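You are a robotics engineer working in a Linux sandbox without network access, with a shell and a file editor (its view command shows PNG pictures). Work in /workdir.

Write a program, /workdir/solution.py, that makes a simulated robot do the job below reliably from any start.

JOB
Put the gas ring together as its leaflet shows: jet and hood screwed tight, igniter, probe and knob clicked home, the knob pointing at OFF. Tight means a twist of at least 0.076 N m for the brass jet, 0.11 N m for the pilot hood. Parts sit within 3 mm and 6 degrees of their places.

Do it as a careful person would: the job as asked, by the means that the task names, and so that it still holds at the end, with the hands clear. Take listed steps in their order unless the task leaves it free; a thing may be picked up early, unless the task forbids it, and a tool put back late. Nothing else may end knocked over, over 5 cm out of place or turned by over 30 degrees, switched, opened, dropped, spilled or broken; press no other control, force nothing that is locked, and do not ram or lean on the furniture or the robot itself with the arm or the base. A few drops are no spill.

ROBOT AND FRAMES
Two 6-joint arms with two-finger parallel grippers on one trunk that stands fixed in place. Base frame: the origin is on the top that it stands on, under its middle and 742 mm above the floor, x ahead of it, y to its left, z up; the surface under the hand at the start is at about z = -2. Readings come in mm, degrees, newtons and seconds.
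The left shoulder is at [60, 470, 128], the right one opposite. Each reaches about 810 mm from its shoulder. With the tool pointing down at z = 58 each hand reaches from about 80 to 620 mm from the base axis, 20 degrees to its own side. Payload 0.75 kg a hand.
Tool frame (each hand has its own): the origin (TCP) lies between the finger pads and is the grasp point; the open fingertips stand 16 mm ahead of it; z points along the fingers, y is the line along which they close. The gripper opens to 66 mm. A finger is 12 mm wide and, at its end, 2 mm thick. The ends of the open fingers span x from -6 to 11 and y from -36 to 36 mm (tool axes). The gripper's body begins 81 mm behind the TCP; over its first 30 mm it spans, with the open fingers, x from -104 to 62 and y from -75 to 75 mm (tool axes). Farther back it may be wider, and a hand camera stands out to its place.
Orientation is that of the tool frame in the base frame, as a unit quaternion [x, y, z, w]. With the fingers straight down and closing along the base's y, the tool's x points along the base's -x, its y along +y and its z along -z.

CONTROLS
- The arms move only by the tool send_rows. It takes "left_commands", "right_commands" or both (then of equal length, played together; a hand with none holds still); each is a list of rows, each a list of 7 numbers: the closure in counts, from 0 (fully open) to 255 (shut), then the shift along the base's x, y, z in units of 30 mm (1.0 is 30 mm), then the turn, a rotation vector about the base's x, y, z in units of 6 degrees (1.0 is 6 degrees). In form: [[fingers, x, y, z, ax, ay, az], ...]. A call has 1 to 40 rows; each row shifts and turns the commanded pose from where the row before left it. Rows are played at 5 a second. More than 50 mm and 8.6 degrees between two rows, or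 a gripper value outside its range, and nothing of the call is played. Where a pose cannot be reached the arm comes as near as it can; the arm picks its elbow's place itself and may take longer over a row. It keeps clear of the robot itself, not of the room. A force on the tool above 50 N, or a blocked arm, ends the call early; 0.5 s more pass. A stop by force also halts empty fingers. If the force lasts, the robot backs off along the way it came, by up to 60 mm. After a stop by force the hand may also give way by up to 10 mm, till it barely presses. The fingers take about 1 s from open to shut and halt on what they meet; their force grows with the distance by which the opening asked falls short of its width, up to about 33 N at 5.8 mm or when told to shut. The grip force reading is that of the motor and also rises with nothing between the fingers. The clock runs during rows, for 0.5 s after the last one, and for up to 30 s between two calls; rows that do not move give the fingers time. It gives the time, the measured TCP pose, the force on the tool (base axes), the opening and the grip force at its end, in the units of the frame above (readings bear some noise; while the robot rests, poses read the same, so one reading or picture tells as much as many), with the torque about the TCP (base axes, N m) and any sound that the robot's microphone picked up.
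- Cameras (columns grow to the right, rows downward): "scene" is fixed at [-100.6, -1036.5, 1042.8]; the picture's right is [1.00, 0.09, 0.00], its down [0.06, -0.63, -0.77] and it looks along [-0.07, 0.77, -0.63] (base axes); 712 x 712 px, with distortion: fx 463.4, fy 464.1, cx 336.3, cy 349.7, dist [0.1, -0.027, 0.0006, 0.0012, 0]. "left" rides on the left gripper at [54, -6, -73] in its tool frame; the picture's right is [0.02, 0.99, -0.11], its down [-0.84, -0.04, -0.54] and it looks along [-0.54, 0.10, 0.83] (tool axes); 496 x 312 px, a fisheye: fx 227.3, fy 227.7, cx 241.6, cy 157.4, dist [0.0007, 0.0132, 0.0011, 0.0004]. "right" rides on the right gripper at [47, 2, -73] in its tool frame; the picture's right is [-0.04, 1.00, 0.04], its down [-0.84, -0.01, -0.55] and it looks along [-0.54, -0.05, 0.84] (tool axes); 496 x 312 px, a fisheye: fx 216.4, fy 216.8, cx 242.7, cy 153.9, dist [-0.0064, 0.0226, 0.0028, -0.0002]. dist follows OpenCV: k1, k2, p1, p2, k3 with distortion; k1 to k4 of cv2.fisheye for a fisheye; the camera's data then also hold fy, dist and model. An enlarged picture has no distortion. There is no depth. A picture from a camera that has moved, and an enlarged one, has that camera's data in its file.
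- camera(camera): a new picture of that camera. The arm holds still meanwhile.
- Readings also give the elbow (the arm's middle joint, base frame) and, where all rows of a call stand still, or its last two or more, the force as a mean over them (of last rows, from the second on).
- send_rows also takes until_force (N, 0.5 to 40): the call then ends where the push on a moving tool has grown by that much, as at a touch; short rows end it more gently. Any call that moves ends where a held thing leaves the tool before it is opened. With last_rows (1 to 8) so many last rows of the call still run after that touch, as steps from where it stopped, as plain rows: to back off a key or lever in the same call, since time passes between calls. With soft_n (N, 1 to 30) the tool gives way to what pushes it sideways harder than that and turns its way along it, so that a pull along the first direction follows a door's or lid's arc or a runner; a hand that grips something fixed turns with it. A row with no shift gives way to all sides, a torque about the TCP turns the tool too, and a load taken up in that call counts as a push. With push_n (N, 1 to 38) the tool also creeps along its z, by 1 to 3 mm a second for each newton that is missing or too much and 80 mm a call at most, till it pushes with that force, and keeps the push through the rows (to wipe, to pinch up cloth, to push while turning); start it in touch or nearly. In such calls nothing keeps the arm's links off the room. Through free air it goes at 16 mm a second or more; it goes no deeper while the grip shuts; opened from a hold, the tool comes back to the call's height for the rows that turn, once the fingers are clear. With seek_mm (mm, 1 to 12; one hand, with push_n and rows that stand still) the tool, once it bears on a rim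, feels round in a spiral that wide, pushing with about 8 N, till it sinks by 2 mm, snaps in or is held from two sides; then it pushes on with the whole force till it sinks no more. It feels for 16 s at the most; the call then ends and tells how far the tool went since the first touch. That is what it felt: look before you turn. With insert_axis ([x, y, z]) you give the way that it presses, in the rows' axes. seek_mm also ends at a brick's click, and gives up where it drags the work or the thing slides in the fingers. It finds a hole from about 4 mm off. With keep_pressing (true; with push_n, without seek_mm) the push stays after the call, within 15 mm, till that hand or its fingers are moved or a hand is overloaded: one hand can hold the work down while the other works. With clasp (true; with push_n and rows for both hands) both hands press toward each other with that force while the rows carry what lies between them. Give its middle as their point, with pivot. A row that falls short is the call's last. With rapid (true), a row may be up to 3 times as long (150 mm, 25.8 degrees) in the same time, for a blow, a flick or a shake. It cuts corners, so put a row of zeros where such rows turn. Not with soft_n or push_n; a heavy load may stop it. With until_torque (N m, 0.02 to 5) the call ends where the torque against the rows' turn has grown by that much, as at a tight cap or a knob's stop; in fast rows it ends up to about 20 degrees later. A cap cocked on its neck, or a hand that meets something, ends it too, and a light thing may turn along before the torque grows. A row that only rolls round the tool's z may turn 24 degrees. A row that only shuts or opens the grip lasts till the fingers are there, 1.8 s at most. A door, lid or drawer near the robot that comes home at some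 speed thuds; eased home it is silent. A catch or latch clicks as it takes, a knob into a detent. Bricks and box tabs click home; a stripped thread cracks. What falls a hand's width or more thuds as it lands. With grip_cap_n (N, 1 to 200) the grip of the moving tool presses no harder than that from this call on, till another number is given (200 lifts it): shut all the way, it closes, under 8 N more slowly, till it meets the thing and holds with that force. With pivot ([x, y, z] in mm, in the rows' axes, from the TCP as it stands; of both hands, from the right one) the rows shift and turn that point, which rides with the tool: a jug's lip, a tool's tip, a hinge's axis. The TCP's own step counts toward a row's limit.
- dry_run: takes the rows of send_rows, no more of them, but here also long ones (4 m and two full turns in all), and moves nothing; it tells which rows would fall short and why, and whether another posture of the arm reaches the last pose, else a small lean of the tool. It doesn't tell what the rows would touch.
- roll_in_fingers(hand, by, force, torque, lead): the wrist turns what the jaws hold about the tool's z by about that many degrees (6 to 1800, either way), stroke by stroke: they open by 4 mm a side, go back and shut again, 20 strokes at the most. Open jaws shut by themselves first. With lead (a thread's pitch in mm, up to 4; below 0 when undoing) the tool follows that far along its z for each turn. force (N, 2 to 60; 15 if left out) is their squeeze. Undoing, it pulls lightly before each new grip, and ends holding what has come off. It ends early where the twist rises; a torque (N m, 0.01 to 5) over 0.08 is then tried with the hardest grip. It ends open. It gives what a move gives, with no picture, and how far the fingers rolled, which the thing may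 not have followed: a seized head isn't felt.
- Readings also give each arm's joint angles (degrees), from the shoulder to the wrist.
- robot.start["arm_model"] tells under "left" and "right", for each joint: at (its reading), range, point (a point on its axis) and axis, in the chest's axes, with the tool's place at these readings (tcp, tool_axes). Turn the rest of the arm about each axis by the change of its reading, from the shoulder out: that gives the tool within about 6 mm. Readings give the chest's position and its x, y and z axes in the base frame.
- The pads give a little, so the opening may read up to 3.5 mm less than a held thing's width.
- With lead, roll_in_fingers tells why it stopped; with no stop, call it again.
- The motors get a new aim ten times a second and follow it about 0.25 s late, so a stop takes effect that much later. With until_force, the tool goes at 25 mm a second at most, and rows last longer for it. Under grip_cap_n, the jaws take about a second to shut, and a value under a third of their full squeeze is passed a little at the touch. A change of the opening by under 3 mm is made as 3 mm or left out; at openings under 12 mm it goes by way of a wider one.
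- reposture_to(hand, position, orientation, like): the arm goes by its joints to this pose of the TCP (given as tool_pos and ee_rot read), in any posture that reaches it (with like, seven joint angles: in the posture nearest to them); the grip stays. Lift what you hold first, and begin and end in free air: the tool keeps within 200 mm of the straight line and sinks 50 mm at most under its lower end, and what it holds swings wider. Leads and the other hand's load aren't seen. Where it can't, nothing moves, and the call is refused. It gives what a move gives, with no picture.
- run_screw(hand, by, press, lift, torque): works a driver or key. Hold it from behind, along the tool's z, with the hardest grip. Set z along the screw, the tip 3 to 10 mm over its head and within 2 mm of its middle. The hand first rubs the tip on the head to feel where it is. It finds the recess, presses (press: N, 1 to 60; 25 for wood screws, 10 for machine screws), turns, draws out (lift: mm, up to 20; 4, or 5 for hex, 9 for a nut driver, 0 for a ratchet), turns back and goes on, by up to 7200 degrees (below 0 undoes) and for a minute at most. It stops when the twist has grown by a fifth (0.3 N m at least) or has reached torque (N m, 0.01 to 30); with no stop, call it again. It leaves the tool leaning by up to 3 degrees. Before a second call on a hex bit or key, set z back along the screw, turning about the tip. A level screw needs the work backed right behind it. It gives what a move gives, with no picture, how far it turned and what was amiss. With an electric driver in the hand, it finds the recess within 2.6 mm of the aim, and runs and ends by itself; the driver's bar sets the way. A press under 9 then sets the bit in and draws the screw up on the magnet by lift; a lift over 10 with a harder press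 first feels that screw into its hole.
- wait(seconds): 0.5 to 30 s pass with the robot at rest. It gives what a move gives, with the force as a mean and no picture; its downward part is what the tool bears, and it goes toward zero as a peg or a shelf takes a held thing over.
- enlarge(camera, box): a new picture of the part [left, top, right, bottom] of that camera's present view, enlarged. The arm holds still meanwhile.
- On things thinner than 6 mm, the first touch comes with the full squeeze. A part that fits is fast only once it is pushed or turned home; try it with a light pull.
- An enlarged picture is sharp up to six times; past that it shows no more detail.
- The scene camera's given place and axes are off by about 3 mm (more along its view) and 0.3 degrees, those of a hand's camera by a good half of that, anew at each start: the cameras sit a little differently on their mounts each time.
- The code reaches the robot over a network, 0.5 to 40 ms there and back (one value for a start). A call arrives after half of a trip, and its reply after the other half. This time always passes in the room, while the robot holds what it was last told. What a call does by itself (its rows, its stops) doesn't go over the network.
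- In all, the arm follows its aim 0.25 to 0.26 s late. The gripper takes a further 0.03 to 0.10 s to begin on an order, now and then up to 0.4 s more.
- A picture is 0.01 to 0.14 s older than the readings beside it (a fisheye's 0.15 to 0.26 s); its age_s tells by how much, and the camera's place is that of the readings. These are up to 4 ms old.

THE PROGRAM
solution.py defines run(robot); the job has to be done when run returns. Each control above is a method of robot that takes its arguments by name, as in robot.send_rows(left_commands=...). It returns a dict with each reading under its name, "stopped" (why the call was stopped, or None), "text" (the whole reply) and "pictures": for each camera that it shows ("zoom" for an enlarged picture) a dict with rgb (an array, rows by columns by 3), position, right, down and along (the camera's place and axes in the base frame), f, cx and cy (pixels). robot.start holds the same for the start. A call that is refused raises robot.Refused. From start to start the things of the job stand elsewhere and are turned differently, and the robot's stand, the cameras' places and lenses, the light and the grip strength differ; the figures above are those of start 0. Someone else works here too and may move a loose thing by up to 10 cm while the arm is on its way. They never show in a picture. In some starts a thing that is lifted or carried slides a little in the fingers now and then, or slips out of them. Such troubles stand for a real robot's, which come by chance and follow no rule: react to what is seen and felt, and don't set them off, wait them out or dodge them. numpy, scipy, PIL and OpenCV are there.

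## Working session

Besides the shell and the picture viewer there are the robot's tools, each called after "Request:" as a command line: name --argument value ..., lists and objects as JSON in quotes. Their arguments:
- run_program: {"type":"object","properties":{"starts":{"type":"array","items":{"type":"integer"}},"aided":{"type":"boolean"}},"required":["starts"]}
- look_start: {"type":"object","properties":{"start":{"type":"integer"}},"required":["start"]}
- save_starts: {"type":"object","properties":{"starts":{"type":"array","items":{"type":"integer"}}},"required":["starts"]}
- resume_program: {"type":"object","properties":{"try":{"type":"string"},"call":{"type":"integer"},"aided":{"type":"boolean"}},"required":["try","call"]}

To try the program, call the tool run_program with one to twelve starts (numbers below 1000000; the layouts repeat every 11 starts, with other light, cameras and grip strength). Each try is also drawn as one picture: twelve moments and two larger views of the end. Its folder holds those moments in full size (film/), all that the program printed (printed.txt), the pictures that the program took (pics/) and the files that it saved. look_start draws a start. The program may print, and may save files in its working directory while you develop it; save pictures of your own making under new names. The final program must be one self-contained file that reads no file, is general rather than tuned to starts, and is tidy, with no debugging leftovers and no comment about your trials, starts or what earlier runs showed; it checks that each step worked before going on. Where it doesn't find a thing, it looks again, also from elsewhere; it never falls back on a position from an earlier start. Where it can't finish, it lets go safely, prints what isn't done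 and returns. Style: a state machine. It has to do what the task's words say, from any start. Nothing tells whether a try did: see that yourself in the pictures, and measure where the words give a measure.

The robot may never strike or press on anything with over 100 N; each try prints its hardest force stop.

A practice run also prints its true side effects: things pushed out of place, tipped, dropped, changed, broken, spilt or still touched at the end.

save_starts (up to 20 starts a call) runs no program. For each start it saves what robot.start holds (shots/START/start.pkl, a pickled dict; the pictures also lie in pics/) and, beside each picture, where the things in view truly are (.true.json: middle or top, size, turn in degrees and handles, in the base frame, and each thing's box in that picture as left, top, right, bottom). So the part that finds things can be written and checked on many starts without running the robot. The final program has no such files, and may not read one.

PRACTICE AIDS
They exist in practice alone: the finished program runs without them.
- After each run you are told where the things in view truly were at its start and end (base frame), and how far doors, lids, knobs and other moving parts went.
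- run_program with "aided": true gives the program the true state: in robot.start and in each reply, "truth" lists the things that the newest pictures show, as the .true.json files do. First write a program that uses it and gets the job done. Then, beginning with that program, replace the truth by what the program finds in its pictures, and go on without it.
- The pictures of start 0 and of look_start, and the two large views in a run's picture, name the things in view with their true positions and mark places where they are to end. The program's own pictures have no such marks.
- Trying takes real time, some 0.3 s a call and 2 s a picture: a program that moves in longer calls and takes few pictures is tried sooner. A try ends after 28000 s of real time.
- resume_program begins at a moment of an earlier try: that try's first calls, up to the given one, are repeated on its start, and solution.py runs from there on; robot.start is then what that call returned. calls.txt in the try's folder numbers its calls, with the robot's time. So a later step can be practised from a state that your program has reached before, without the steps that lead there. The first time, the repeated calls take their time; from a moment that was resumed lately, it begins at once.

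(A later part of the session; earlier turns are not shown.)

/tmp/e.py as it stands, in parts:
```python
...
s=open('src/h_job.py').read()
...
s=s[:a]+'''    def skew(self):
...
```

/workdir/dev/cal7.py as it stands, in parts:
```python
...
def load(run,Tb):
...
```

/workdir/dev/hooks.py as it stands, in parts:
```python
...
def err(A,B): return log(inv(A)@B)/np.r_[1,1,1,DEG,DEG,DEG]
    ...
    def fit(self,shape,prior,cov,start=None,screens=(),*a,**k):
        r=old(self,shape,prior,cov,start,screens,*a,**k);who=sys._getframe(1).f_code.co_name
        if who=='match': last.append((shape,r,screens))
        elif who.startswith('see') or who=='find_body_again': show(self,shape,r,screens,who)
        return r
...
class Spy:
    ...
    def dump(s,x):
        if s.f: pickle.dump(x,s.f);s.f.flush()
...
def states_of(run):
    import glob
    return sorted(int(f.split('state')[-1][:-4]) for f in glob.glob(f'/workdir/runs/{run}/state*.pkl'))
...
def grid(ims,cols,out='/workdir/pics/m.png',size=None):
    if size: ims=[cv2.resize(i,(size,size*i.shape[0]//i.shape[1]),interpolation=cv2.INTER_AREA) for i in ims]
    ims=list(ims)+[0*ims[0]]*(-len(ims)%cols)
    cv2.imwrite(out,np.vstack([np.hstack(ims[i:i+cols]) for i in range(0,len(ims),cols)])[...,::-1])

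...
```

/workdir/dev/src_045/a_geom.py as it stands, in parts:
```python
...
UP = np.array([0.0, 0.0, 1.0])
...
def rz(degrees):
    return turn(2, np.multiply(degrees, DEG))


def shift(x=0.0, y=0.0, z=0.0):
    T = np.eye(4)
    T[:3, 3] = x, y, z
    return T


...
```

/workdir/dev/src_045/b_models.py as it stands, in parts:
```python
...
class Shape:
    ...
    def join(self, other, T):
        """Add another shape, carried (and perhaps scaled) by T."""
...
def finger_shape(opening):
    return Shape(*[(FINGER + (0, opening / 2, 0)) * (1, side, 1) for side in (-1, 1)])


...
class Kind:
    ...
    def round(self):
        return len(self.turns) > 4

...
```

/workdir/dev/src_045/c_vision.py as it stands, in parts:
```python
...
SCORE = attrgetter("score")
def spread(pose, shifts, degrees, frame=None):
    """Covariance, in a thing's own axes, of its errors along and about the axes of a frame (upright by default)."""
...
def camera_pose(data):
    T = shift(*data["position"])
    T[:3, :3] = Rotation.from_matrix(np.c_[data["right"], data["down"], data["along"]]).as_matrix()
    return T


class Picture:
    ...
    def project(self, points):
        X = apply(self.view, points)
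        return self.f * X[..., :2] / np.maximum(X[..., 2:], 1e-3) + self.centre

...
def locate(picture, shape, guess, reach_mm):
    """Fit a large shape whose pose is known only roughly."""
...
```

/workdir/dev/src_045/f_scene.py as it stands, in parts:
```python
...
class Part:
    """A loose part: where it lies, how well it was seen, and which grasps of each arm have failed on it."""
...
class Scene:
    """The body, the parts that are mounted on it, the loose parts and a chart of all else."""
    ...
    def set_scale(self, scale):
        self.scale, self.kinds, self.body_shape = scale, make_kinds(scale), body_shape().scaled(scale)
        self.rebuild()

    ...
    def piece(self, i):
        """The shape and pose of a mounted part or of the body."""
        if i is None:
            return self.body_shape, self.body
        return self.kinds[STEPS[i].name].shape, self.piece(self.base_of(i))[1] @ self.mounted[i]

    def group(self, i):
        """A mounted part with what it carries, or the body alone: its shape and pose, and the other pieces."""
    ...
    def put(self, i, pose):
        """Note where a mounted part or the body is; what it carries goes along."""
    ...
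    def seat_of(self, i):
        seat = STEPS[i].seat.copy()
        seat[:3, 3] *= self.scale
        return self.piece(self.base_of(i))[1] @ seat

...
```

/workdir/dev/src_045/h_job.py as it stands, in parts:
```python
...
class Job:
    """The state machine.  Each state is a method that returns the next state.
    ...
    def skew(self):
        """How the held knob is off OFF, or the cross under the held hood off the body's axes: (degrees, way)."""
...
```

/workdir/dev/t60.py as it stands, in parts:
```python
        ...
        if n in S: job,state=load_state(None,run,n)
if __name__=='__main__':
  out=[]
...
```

View /workdir/runs/045_start87/film.png

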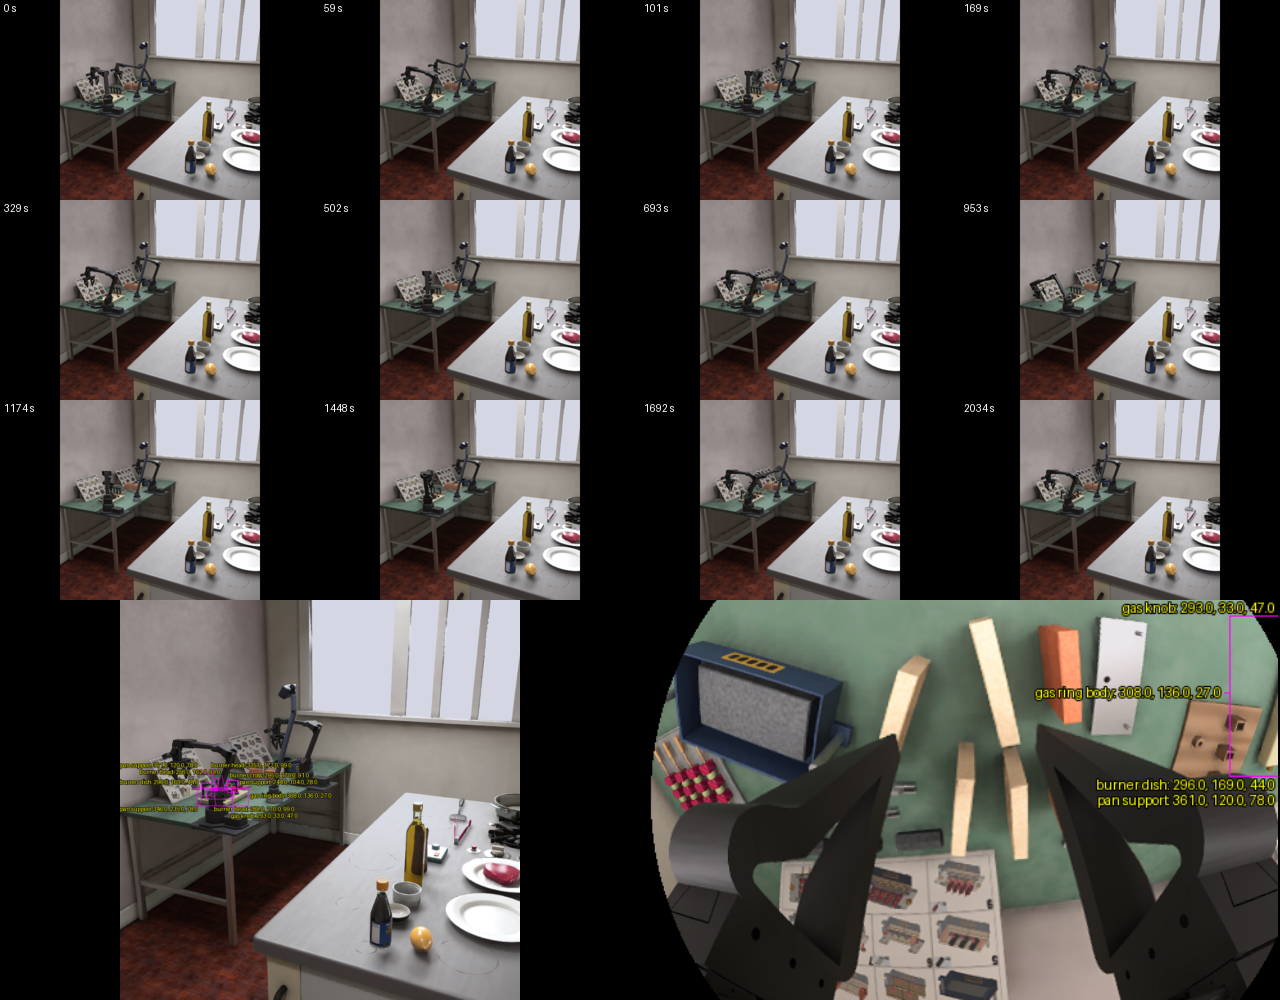

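```bash
cd /workdir/dev; cat ../runs/045_start87/pics/999_zoom.json | head -c 600; echo; cat > t70.py <<'E'
from hooks import *
import glob
class Pic(Picture):
    def __init__(s,run,n):
        d=json.load(open(f'/workdir/runs/{run}/pics/{n:03d}_zoom.json'));d=d.get('camera',d) if 'position' not in d else d
        s.camera=camera_pose(d);s.view=inv(s.camera);s.f=d.get('f',d.get('fx'));s.centre=np.array([d['cx'],d['cy']])
        s.rgb=cv2.imread(f'/workdir/runs/{run}/pics/{n:03d}_zoom.png')[...,::-1].copy()
        s.tool=s.camera@inv(camera_pose(dict(position=[52,-3,-73],right=[0,1,-.05],down=[-.84,-.03,-.54],along=[-.54,.04,.84])));s.fingers=finger_shape(20)
def zooms(run): return sorted(int(f.split('/')[-1].split('_')[0]) for f in glob.glob(f'/workdir/runs/{run}/pics/*_zoom.png'))
def times(run): return {int(l.split()[0]):float(l.split()[1]) for l in open(f'/workdir/runs/{run}/calls.txt')}
if __name__=='__main__':
    run='045_start87';sc=Scene();sc.set_scale(1.055);sc.body=shift(295.5,170,-1.5)@rz(-83);T=times(run)
    for i in range(10): sc.put(i,sc.seat_of(i))
    B=sc.body
    for n in zooms(run):
        if not 1050<T[n]: continue
        p=Pic(run,n);c=B[:3,3]+90*UP;u=p.project(c[None])[0]
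        if norm(p.camera[:3,3]-c)>230 or abs(u-248).max()>120 or not 1.2<p.f/norm(p.camera[:3,3]-c)<4: continue
        f=locate(p,sc.assembly,B,25);sc.body=f.pose
        shape,pose,others=sc.group(None);b=p.fit(shape,pose,spread(pose,(2,2,2),(1,1,3)),None,others,9);sc.body=b.pose
        shape,pose,others=sc.group(5);g=max((p.fit(shape,pose,spread(pose,(1.2,1.2,1),(.3,.3,4)),s,others,9) for s in pose@rz([0,-3,3,6,-6])),key=SCORE)
        print(n,T[n],round(norm(p.camera[:3,3]-c)),round(b.score,2),b.samples,round(g.score,2),err(pose,g.pose)[[0,1,5]],flush=True)
E
timeout 500 python3 t70.py
```

```text
{"position": [358.4, 445.9, 177.7], "right": [-0.0007, 0.9998, 0.02], "down": [0.9113, -0.0077, 0.4117], "along": [0.4118, 0.0185, -0.9111], "f": 517.6, "cx": 247.8, "cy": 430.0, "age_s": 0.168}
1117 1119.8 140 0.75 150 0.45 [0.21 0.96 1.44]
1146 1150.4 156 0.73 166 0.56 [ 1.23 -0.35  0.73]
1220 1219.9 143 0.72 134 0.52 [ 0.87 -0.22  0.98]
1373 1367.9 120 0.7 120 0.51 [-0.17  0.17 -4.81]
1376 1370.1 120 0.71 114 0.51 [-0.35 -0.13 -2.25]
1379 1371.3 119 0.71 110 0.51 [-0.77 -0.64  0.45]
1382 1378.7 119 0.72 106 0.5 [-0.51 -0.41  2.67]
1385 1382.4 119 0.53 97 0.52 [-0.04 -0.94  2.02]
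1388 1386.1 120 0.53 100 0.5 [ 0.12 -0.95  2.38]
1397 1393.1 158 0.55 144 0.53 [-0.29 -0.55  2.69]
1440 1435.4 213 0.5 255 0.24 [ 0.06 -0.52  0.34]
1444 1438.4 200 0.6 193 0.34 [ 2.62 -2.4   1.93]
1507 1503.9 193 0.59 199 0.21 [ 0.15 -3.44  0.85]
1512 1507.9 211 0.49 119 0.27 [ 0.45 -1.68 -9.54]
1516 1511.3 199 0.41 110 0.24 [-1.12 -1.06  1.28]
1543 1538.5 180 0.51 99 0.35 [0.02 0.58 3.28]
1594 1587.5 217 0.52 267 0.25 [0.38 1.04 3.53]
1598 1590.6 199 0.59 209 0.29 [ 1.21 -0.1   4.52]
1666 1669.1 191 0.59 192 0.27 [ 1.24 -2.1  -3.36]
1670 1672.0 206 0.36 122 0.28 [1.33 1.87 1.39]
1675 1675.8 193 0.59 113 0.2 [ 1.8   0.63 -2.44]
1742 1741.1 195 0.65 216 0.35 [0.41 0.47 4.34]
1746 1744.0 171 0.59 156 0.44 [-0.03  0.22  3.67]
1831 1832.6 217 0.58 246 0.24 [1.22 0.68 9.59]
1835 1835.5 201 0.58 212 0.34 [0.08 0.37 4.68]Traceback (most recent call last):
  File "/workdir/dev/t70.py", line 16, in <module>
    if not 1050<T[n]: continue
                ~^^^
KeyError: 1999
```

```bash
cd /workdir/dev; sed -n 1355,1402p ../runs/045_start87/calls.txt | tr '\n' ';'; cat > t71.py <<'E'
from t70 import *
run='045_start87';print([n for n in zooms(run) if 1330<n<1410 or n>1975])
grid([Pic(run,n).rgb for n in (1373,1376,1379,1382,1388,1397)],3)
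E
python3 t71.py
```

```text
1355 1354.0 s send_rows;1356 1354.7 s send_rows;1357 1355.5 s send_rows;1358 1356.2 s send_rows;1359 1357.3 s send_rows;1360 1358.3 s wait;1361 1358.4 s enlarge;1362 1359.9 s enlarge;1363 1360.6 s send_rows;1364 1361.3 s send_rows;1365 1362.1 s send_rows;1366 1362.8 s send_rows;1367 1363.5 s send_rows;1368 1364.3 s send_rows;1369 1365.0 s send_rows;1370 1365.7 s send_rows;1371 1366.5 s send_rows;1372 1367.2 s send_rows;1373 1367.9 s send_rows;1374 1368.6 s send_rows;1375 1369.4 s send_rows;1376 1370.1 s send_rows;1377 1371.1 s wait;1378 1371.2 s enlarge;1379 1371.3 s enlarge;1380 1376.3 s send_rows;1381 1377.6 s send_rows;1382 1378.7 s wait;1383 1378.7 s enlarge;1384 1381.3 s send_rows;1385 1382.4 s send_rows;1386 1383.5 s wait;1387 1383.5 s enlarge;1388 1386.1 s send_rows;1389 1387.1 s wait;1390 1387.1 s enlarge;1391 1388.8 s send_rows;1392 1389.5 s send_rows;1393 1390.2 s send_rows;1394 1391.0 s send_rows;1395 1391.7 s send_rows;1396 1392.4 s send_rows;1397 1393.1 s send_rows;1398 1393.9 s send_rows;1399 1394.6 s send_rows;1400 1395.3 s send_rows;1401 1396.1 s send_rows;1402 1396.8 s send_rows;[1354, 1357, 1367, 1373, 1376, 1379, 1382, 1385, 1388, 1397, 1398, 1403, 1406, 1979, 1980, 1999, 2013, 2014, 2023, 2024, 2028, 2029, 2030, 2031, 2032, 2037, 2038, 2039, 2040, 2041, 2044, 2045, 2046, 2047, 2048]
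```

View /workdir/pics/m.png

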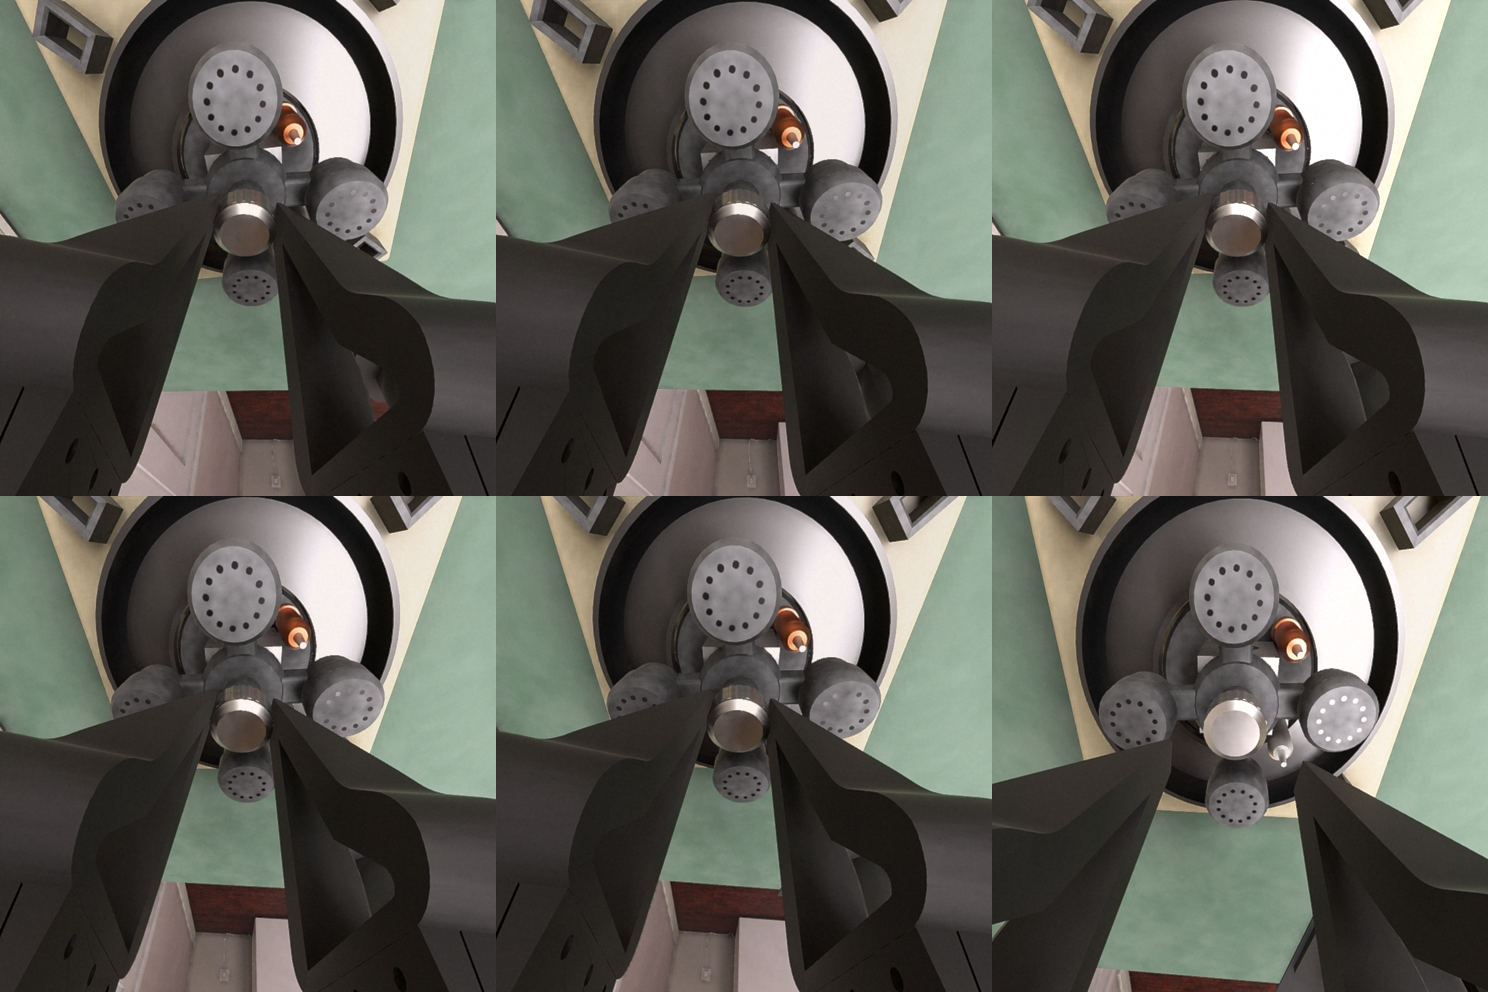

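```bash
cd /workdir/dev; grep -h -A8 'tight?' ../runs/04[23]*/log.txt | grep skew | sed 's/  */ /g' | cut -c1-50 | head -5; for f in ../runs/04[23]*/log.txt; do awk '/^PLAN/{n=$2} n=="hood" && /skew/{gsub(/\[[^]]*\]/,"");printf "%s(%.2f) ",$2,$3}' $f; echo; done; cat > t72.py <<'E'
from t70 import *
run='045_start87';scale=pickle.load(open('/workdir/runs/043_start76/state%d.pkl'%states_of('043_start76')[-1],'rb'));print(scale)
sc=Scene();sc.set_scale(scale);B=sc.body=shift(295.5,170,-1.5)@rz(-83)
for i in range(10): sc.put(i,sc.seat_of(i))
nominal=dict(sc.mounted);P=[]
for n in (1367,1373,1376,1379,1382,1385,1388,1397):
    p=Pic(run,n);sc.body=locate(p,sc.assembly,B,25).pose
    for _ in range(2):
        shape,pose,others=sc.group(None);shape.join(sc.kinds['dish'].shape,sc.mounted[4]);others=[sc.piece(k) for k in sc.mounted if k!=4]
        b=max((p.fit(shape,pose,spread(pose,(3,3,3),(2,2,4)),s,others,9) for s in pose@rz([0,-3,3,-6,6])),key=SCORE);sc.body=b.pose
    shape,pose,others=sc.group(5);g=max((p.fit(shape,pose,spread(pose,(1.2,1.2,1),(.3,.3,4)),s,others,9) for s in pose@rz([0,-3,3,6,-6])),key=SCORE)
    print(n,round(b.score,2),b.samples,round(g.score,2),err(pose,g.pose))
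    E=B@inv(b.pose);p.camera=E@p.camera;p.tool=E@p.tool;p.view=inv(p.camera);P.append((n,p,err(pose,g.pose)[5]))
pickle.dump((P,B,scale),open('/tmp/p87.pkl','wb'))
E
timeout 500 python3 t72.py; cat > t73.py <<'E'
from t70 import *
from types import SimpleNamespace as NS
P,B,scale=pickle.load(open('/tmp/p87.pkl','rb'))
for first in (1,0,-2,-4):
    sc=Scene();sc.set_scale(scale);sc.body=B
    for i in range(10): sc.put(i,sc.seat_of(i)@rz(first*(i==5)))
    job=Job.__new__(Job);job.scene=sc;job.step=10;job.grasp=None;job.part=Part(sc.kinds['hood'],sc.seat_of(10));out=[]
    for n,p,true in P[1:]:
        job.arm=NS(picture=lambda *a:p);o=sys.stdout;sys.stdout=open(os.devnull,'w');e,a=job.skew();sys.stdout=o
        out.append('%.1f/%.1f(b%.1f)'%(true,e,err(B,sc.body)[5]))
    print(first,*out,flush=True)
E
timeout 400 python3 t73.py
```

```text
 skew -5.8 [-0.12 -0.43] 0.253659695342115 [0.7 1.
 skew -1.6 [-0.24 -0.48] 0.006343575335206424 [-2.
 skew -4.7 [-0.98 0.16] 0.2615460724175997 [-0.5 0
 skew -1.6 [-1.38 0.41] -0.015928043647949985 [-0.
 skew -5.1 [-0. -0.07] 0.20443249411226316 [1.8 0.
-5.8(0.25) -1.6(0.01) 0.0(-0.04) 
-4.7(0.26) -1.6(-0.02) -0.1(0.01) -0.2(0.00) 
-5.1(0.20) -1.4(-0.01) -0.4(-0.04) 
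-5.6(0.30) -2.1(-0.05) 0.4(-0.04) 
-4.7(0.19) -1.7(-0.02) -0.0(-0.05) 
-5.4(0.29) -1.6(0.00) -0.2(-0.03) 
-5.6(0.38) -2.5(-0.05) -0.0(-0.08) 0.0(0.02) 
-5.1(0.19) -1.6(-0.01) -0.7(-0.02) -0.5(-0.03) 
-4.4(0.14) -1.6(-0.01) -0.1(-0.02) -0.1(-0.03) -0.1(0.02) 
-5.1(0.20) -1.4(-0.04) -0.2(-0.03) 
-5.6(0.50) -2.6(-0.07) -0.0(-0.08) 
-4.8(0.22) -1.9(0.02) -0.1(-0.04) -0.1(0.01) 
-5.6(0.35) -2.0(-0.06) -0.6(-0.08) 
-5.3(0.23) -1.5(-0.06) -0.2(-0.02) 
-5.0(0.22) -3.4(-0.04) -0.6(0.02) 
-6.2(0.55) -2.5(0.01) -0.3(-0.07) 
-4.8(0.19) -1.2(-0.03) -0.5(-0.07) 
-5.2(0.22) -1.3(-0.04) -0.5(-0.09) 
-5.1(0.26) -1.6(-0.06) -0.4(-0.06) 
-5.6(0.36) -1.5(0.00) -1.1(-0.09) 0.0(-0.03) 
1.0624482275262355
1367 0.43 17 0.15 [ 0.31  0.12  0.17 -0.01  0.    5.66]
1373 0.65 239 0.51 [-0.85 -0.54 -0.54  0.01 -0.53 -4.84]
1376 0.69 234 0.51 [-0.85 -0.54 -0.64 -0.03 -0.21 -2.25]
1379 0.69 220 0.51 [-1.26 -0.94 -0.62 -0.16 -0.16  0.45]
1382 0.7 213 0.5 [-0.96 -0.71 -0.69 -0.18 -0.15  2.67]
1385 0.7 219 0.52 [-0.83 -0.67 -0.71 -0.14 -0.18  3.56]
1388 0.7 215 0.5 [-0.82 -0.71 -0.74 -0.14 -0.21  3.99]
1397 0.62 307 0.53 [-0.56 -0.67 -0.56 -0.33  0.15  4.11]
1 -4.8/-4.7(b-0.1) -2.2/-2.8(b0.6) 0.4/-2.2(b2.6) 2.7/-2.0(b4.6) 3.6/-2.0(b5.5) 4.0/-1.9(b5.9) 4.1/-1.9(b6.0)
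0 -4.8/-4.7(b-0.1) -2.2/-2.8(b0.5) 0.4/-2.1(b2.5) 2.7/-1.9(b4.6) 3.6/-1.9(b5.5) 4.0/-1.9(b5.9) 4.1/-1.9(b6.0)
-2 -4.8/-4.6(b-0.2) -2.2/-2.7(b0.5) 0.4/-2.1(b2.5) 2.7/-2.0(b4.7) 3.6/-2.0(b5.5) 4.0/-2.0(b5.9) 4.1/-1.9(b6.0)
-4 -4.8/-4.4(b-0.5) -2.2/-2.7(b0.4) 0.4/-1.7(b2.1) 2.7/-0.9(b3.5) 3.6/-0.8(b4.4) 4.0/-0.8(b4.8) 4.1/-0.8(b4.9)
```

```bash
cd /workdir; ls; wc -l src/*.py solution.py; diff -r src dev/src_045 && echo same; cmp solution.py dev/final_045.py && echo samefinal
```

```text
dev
pics
runs
shots
solution.py
src
start0
tools
   124 src/a_geom.py
   398 src/b_models.py
   405 src/c_vision.py
   223 src/d_arm.py
   187 src/e_plan.py
   287 src/f_scene.py
   103 src/g_route.py
   659 src/h_job.py
  2372 solution.py
  4758 total
same
samefinal
```

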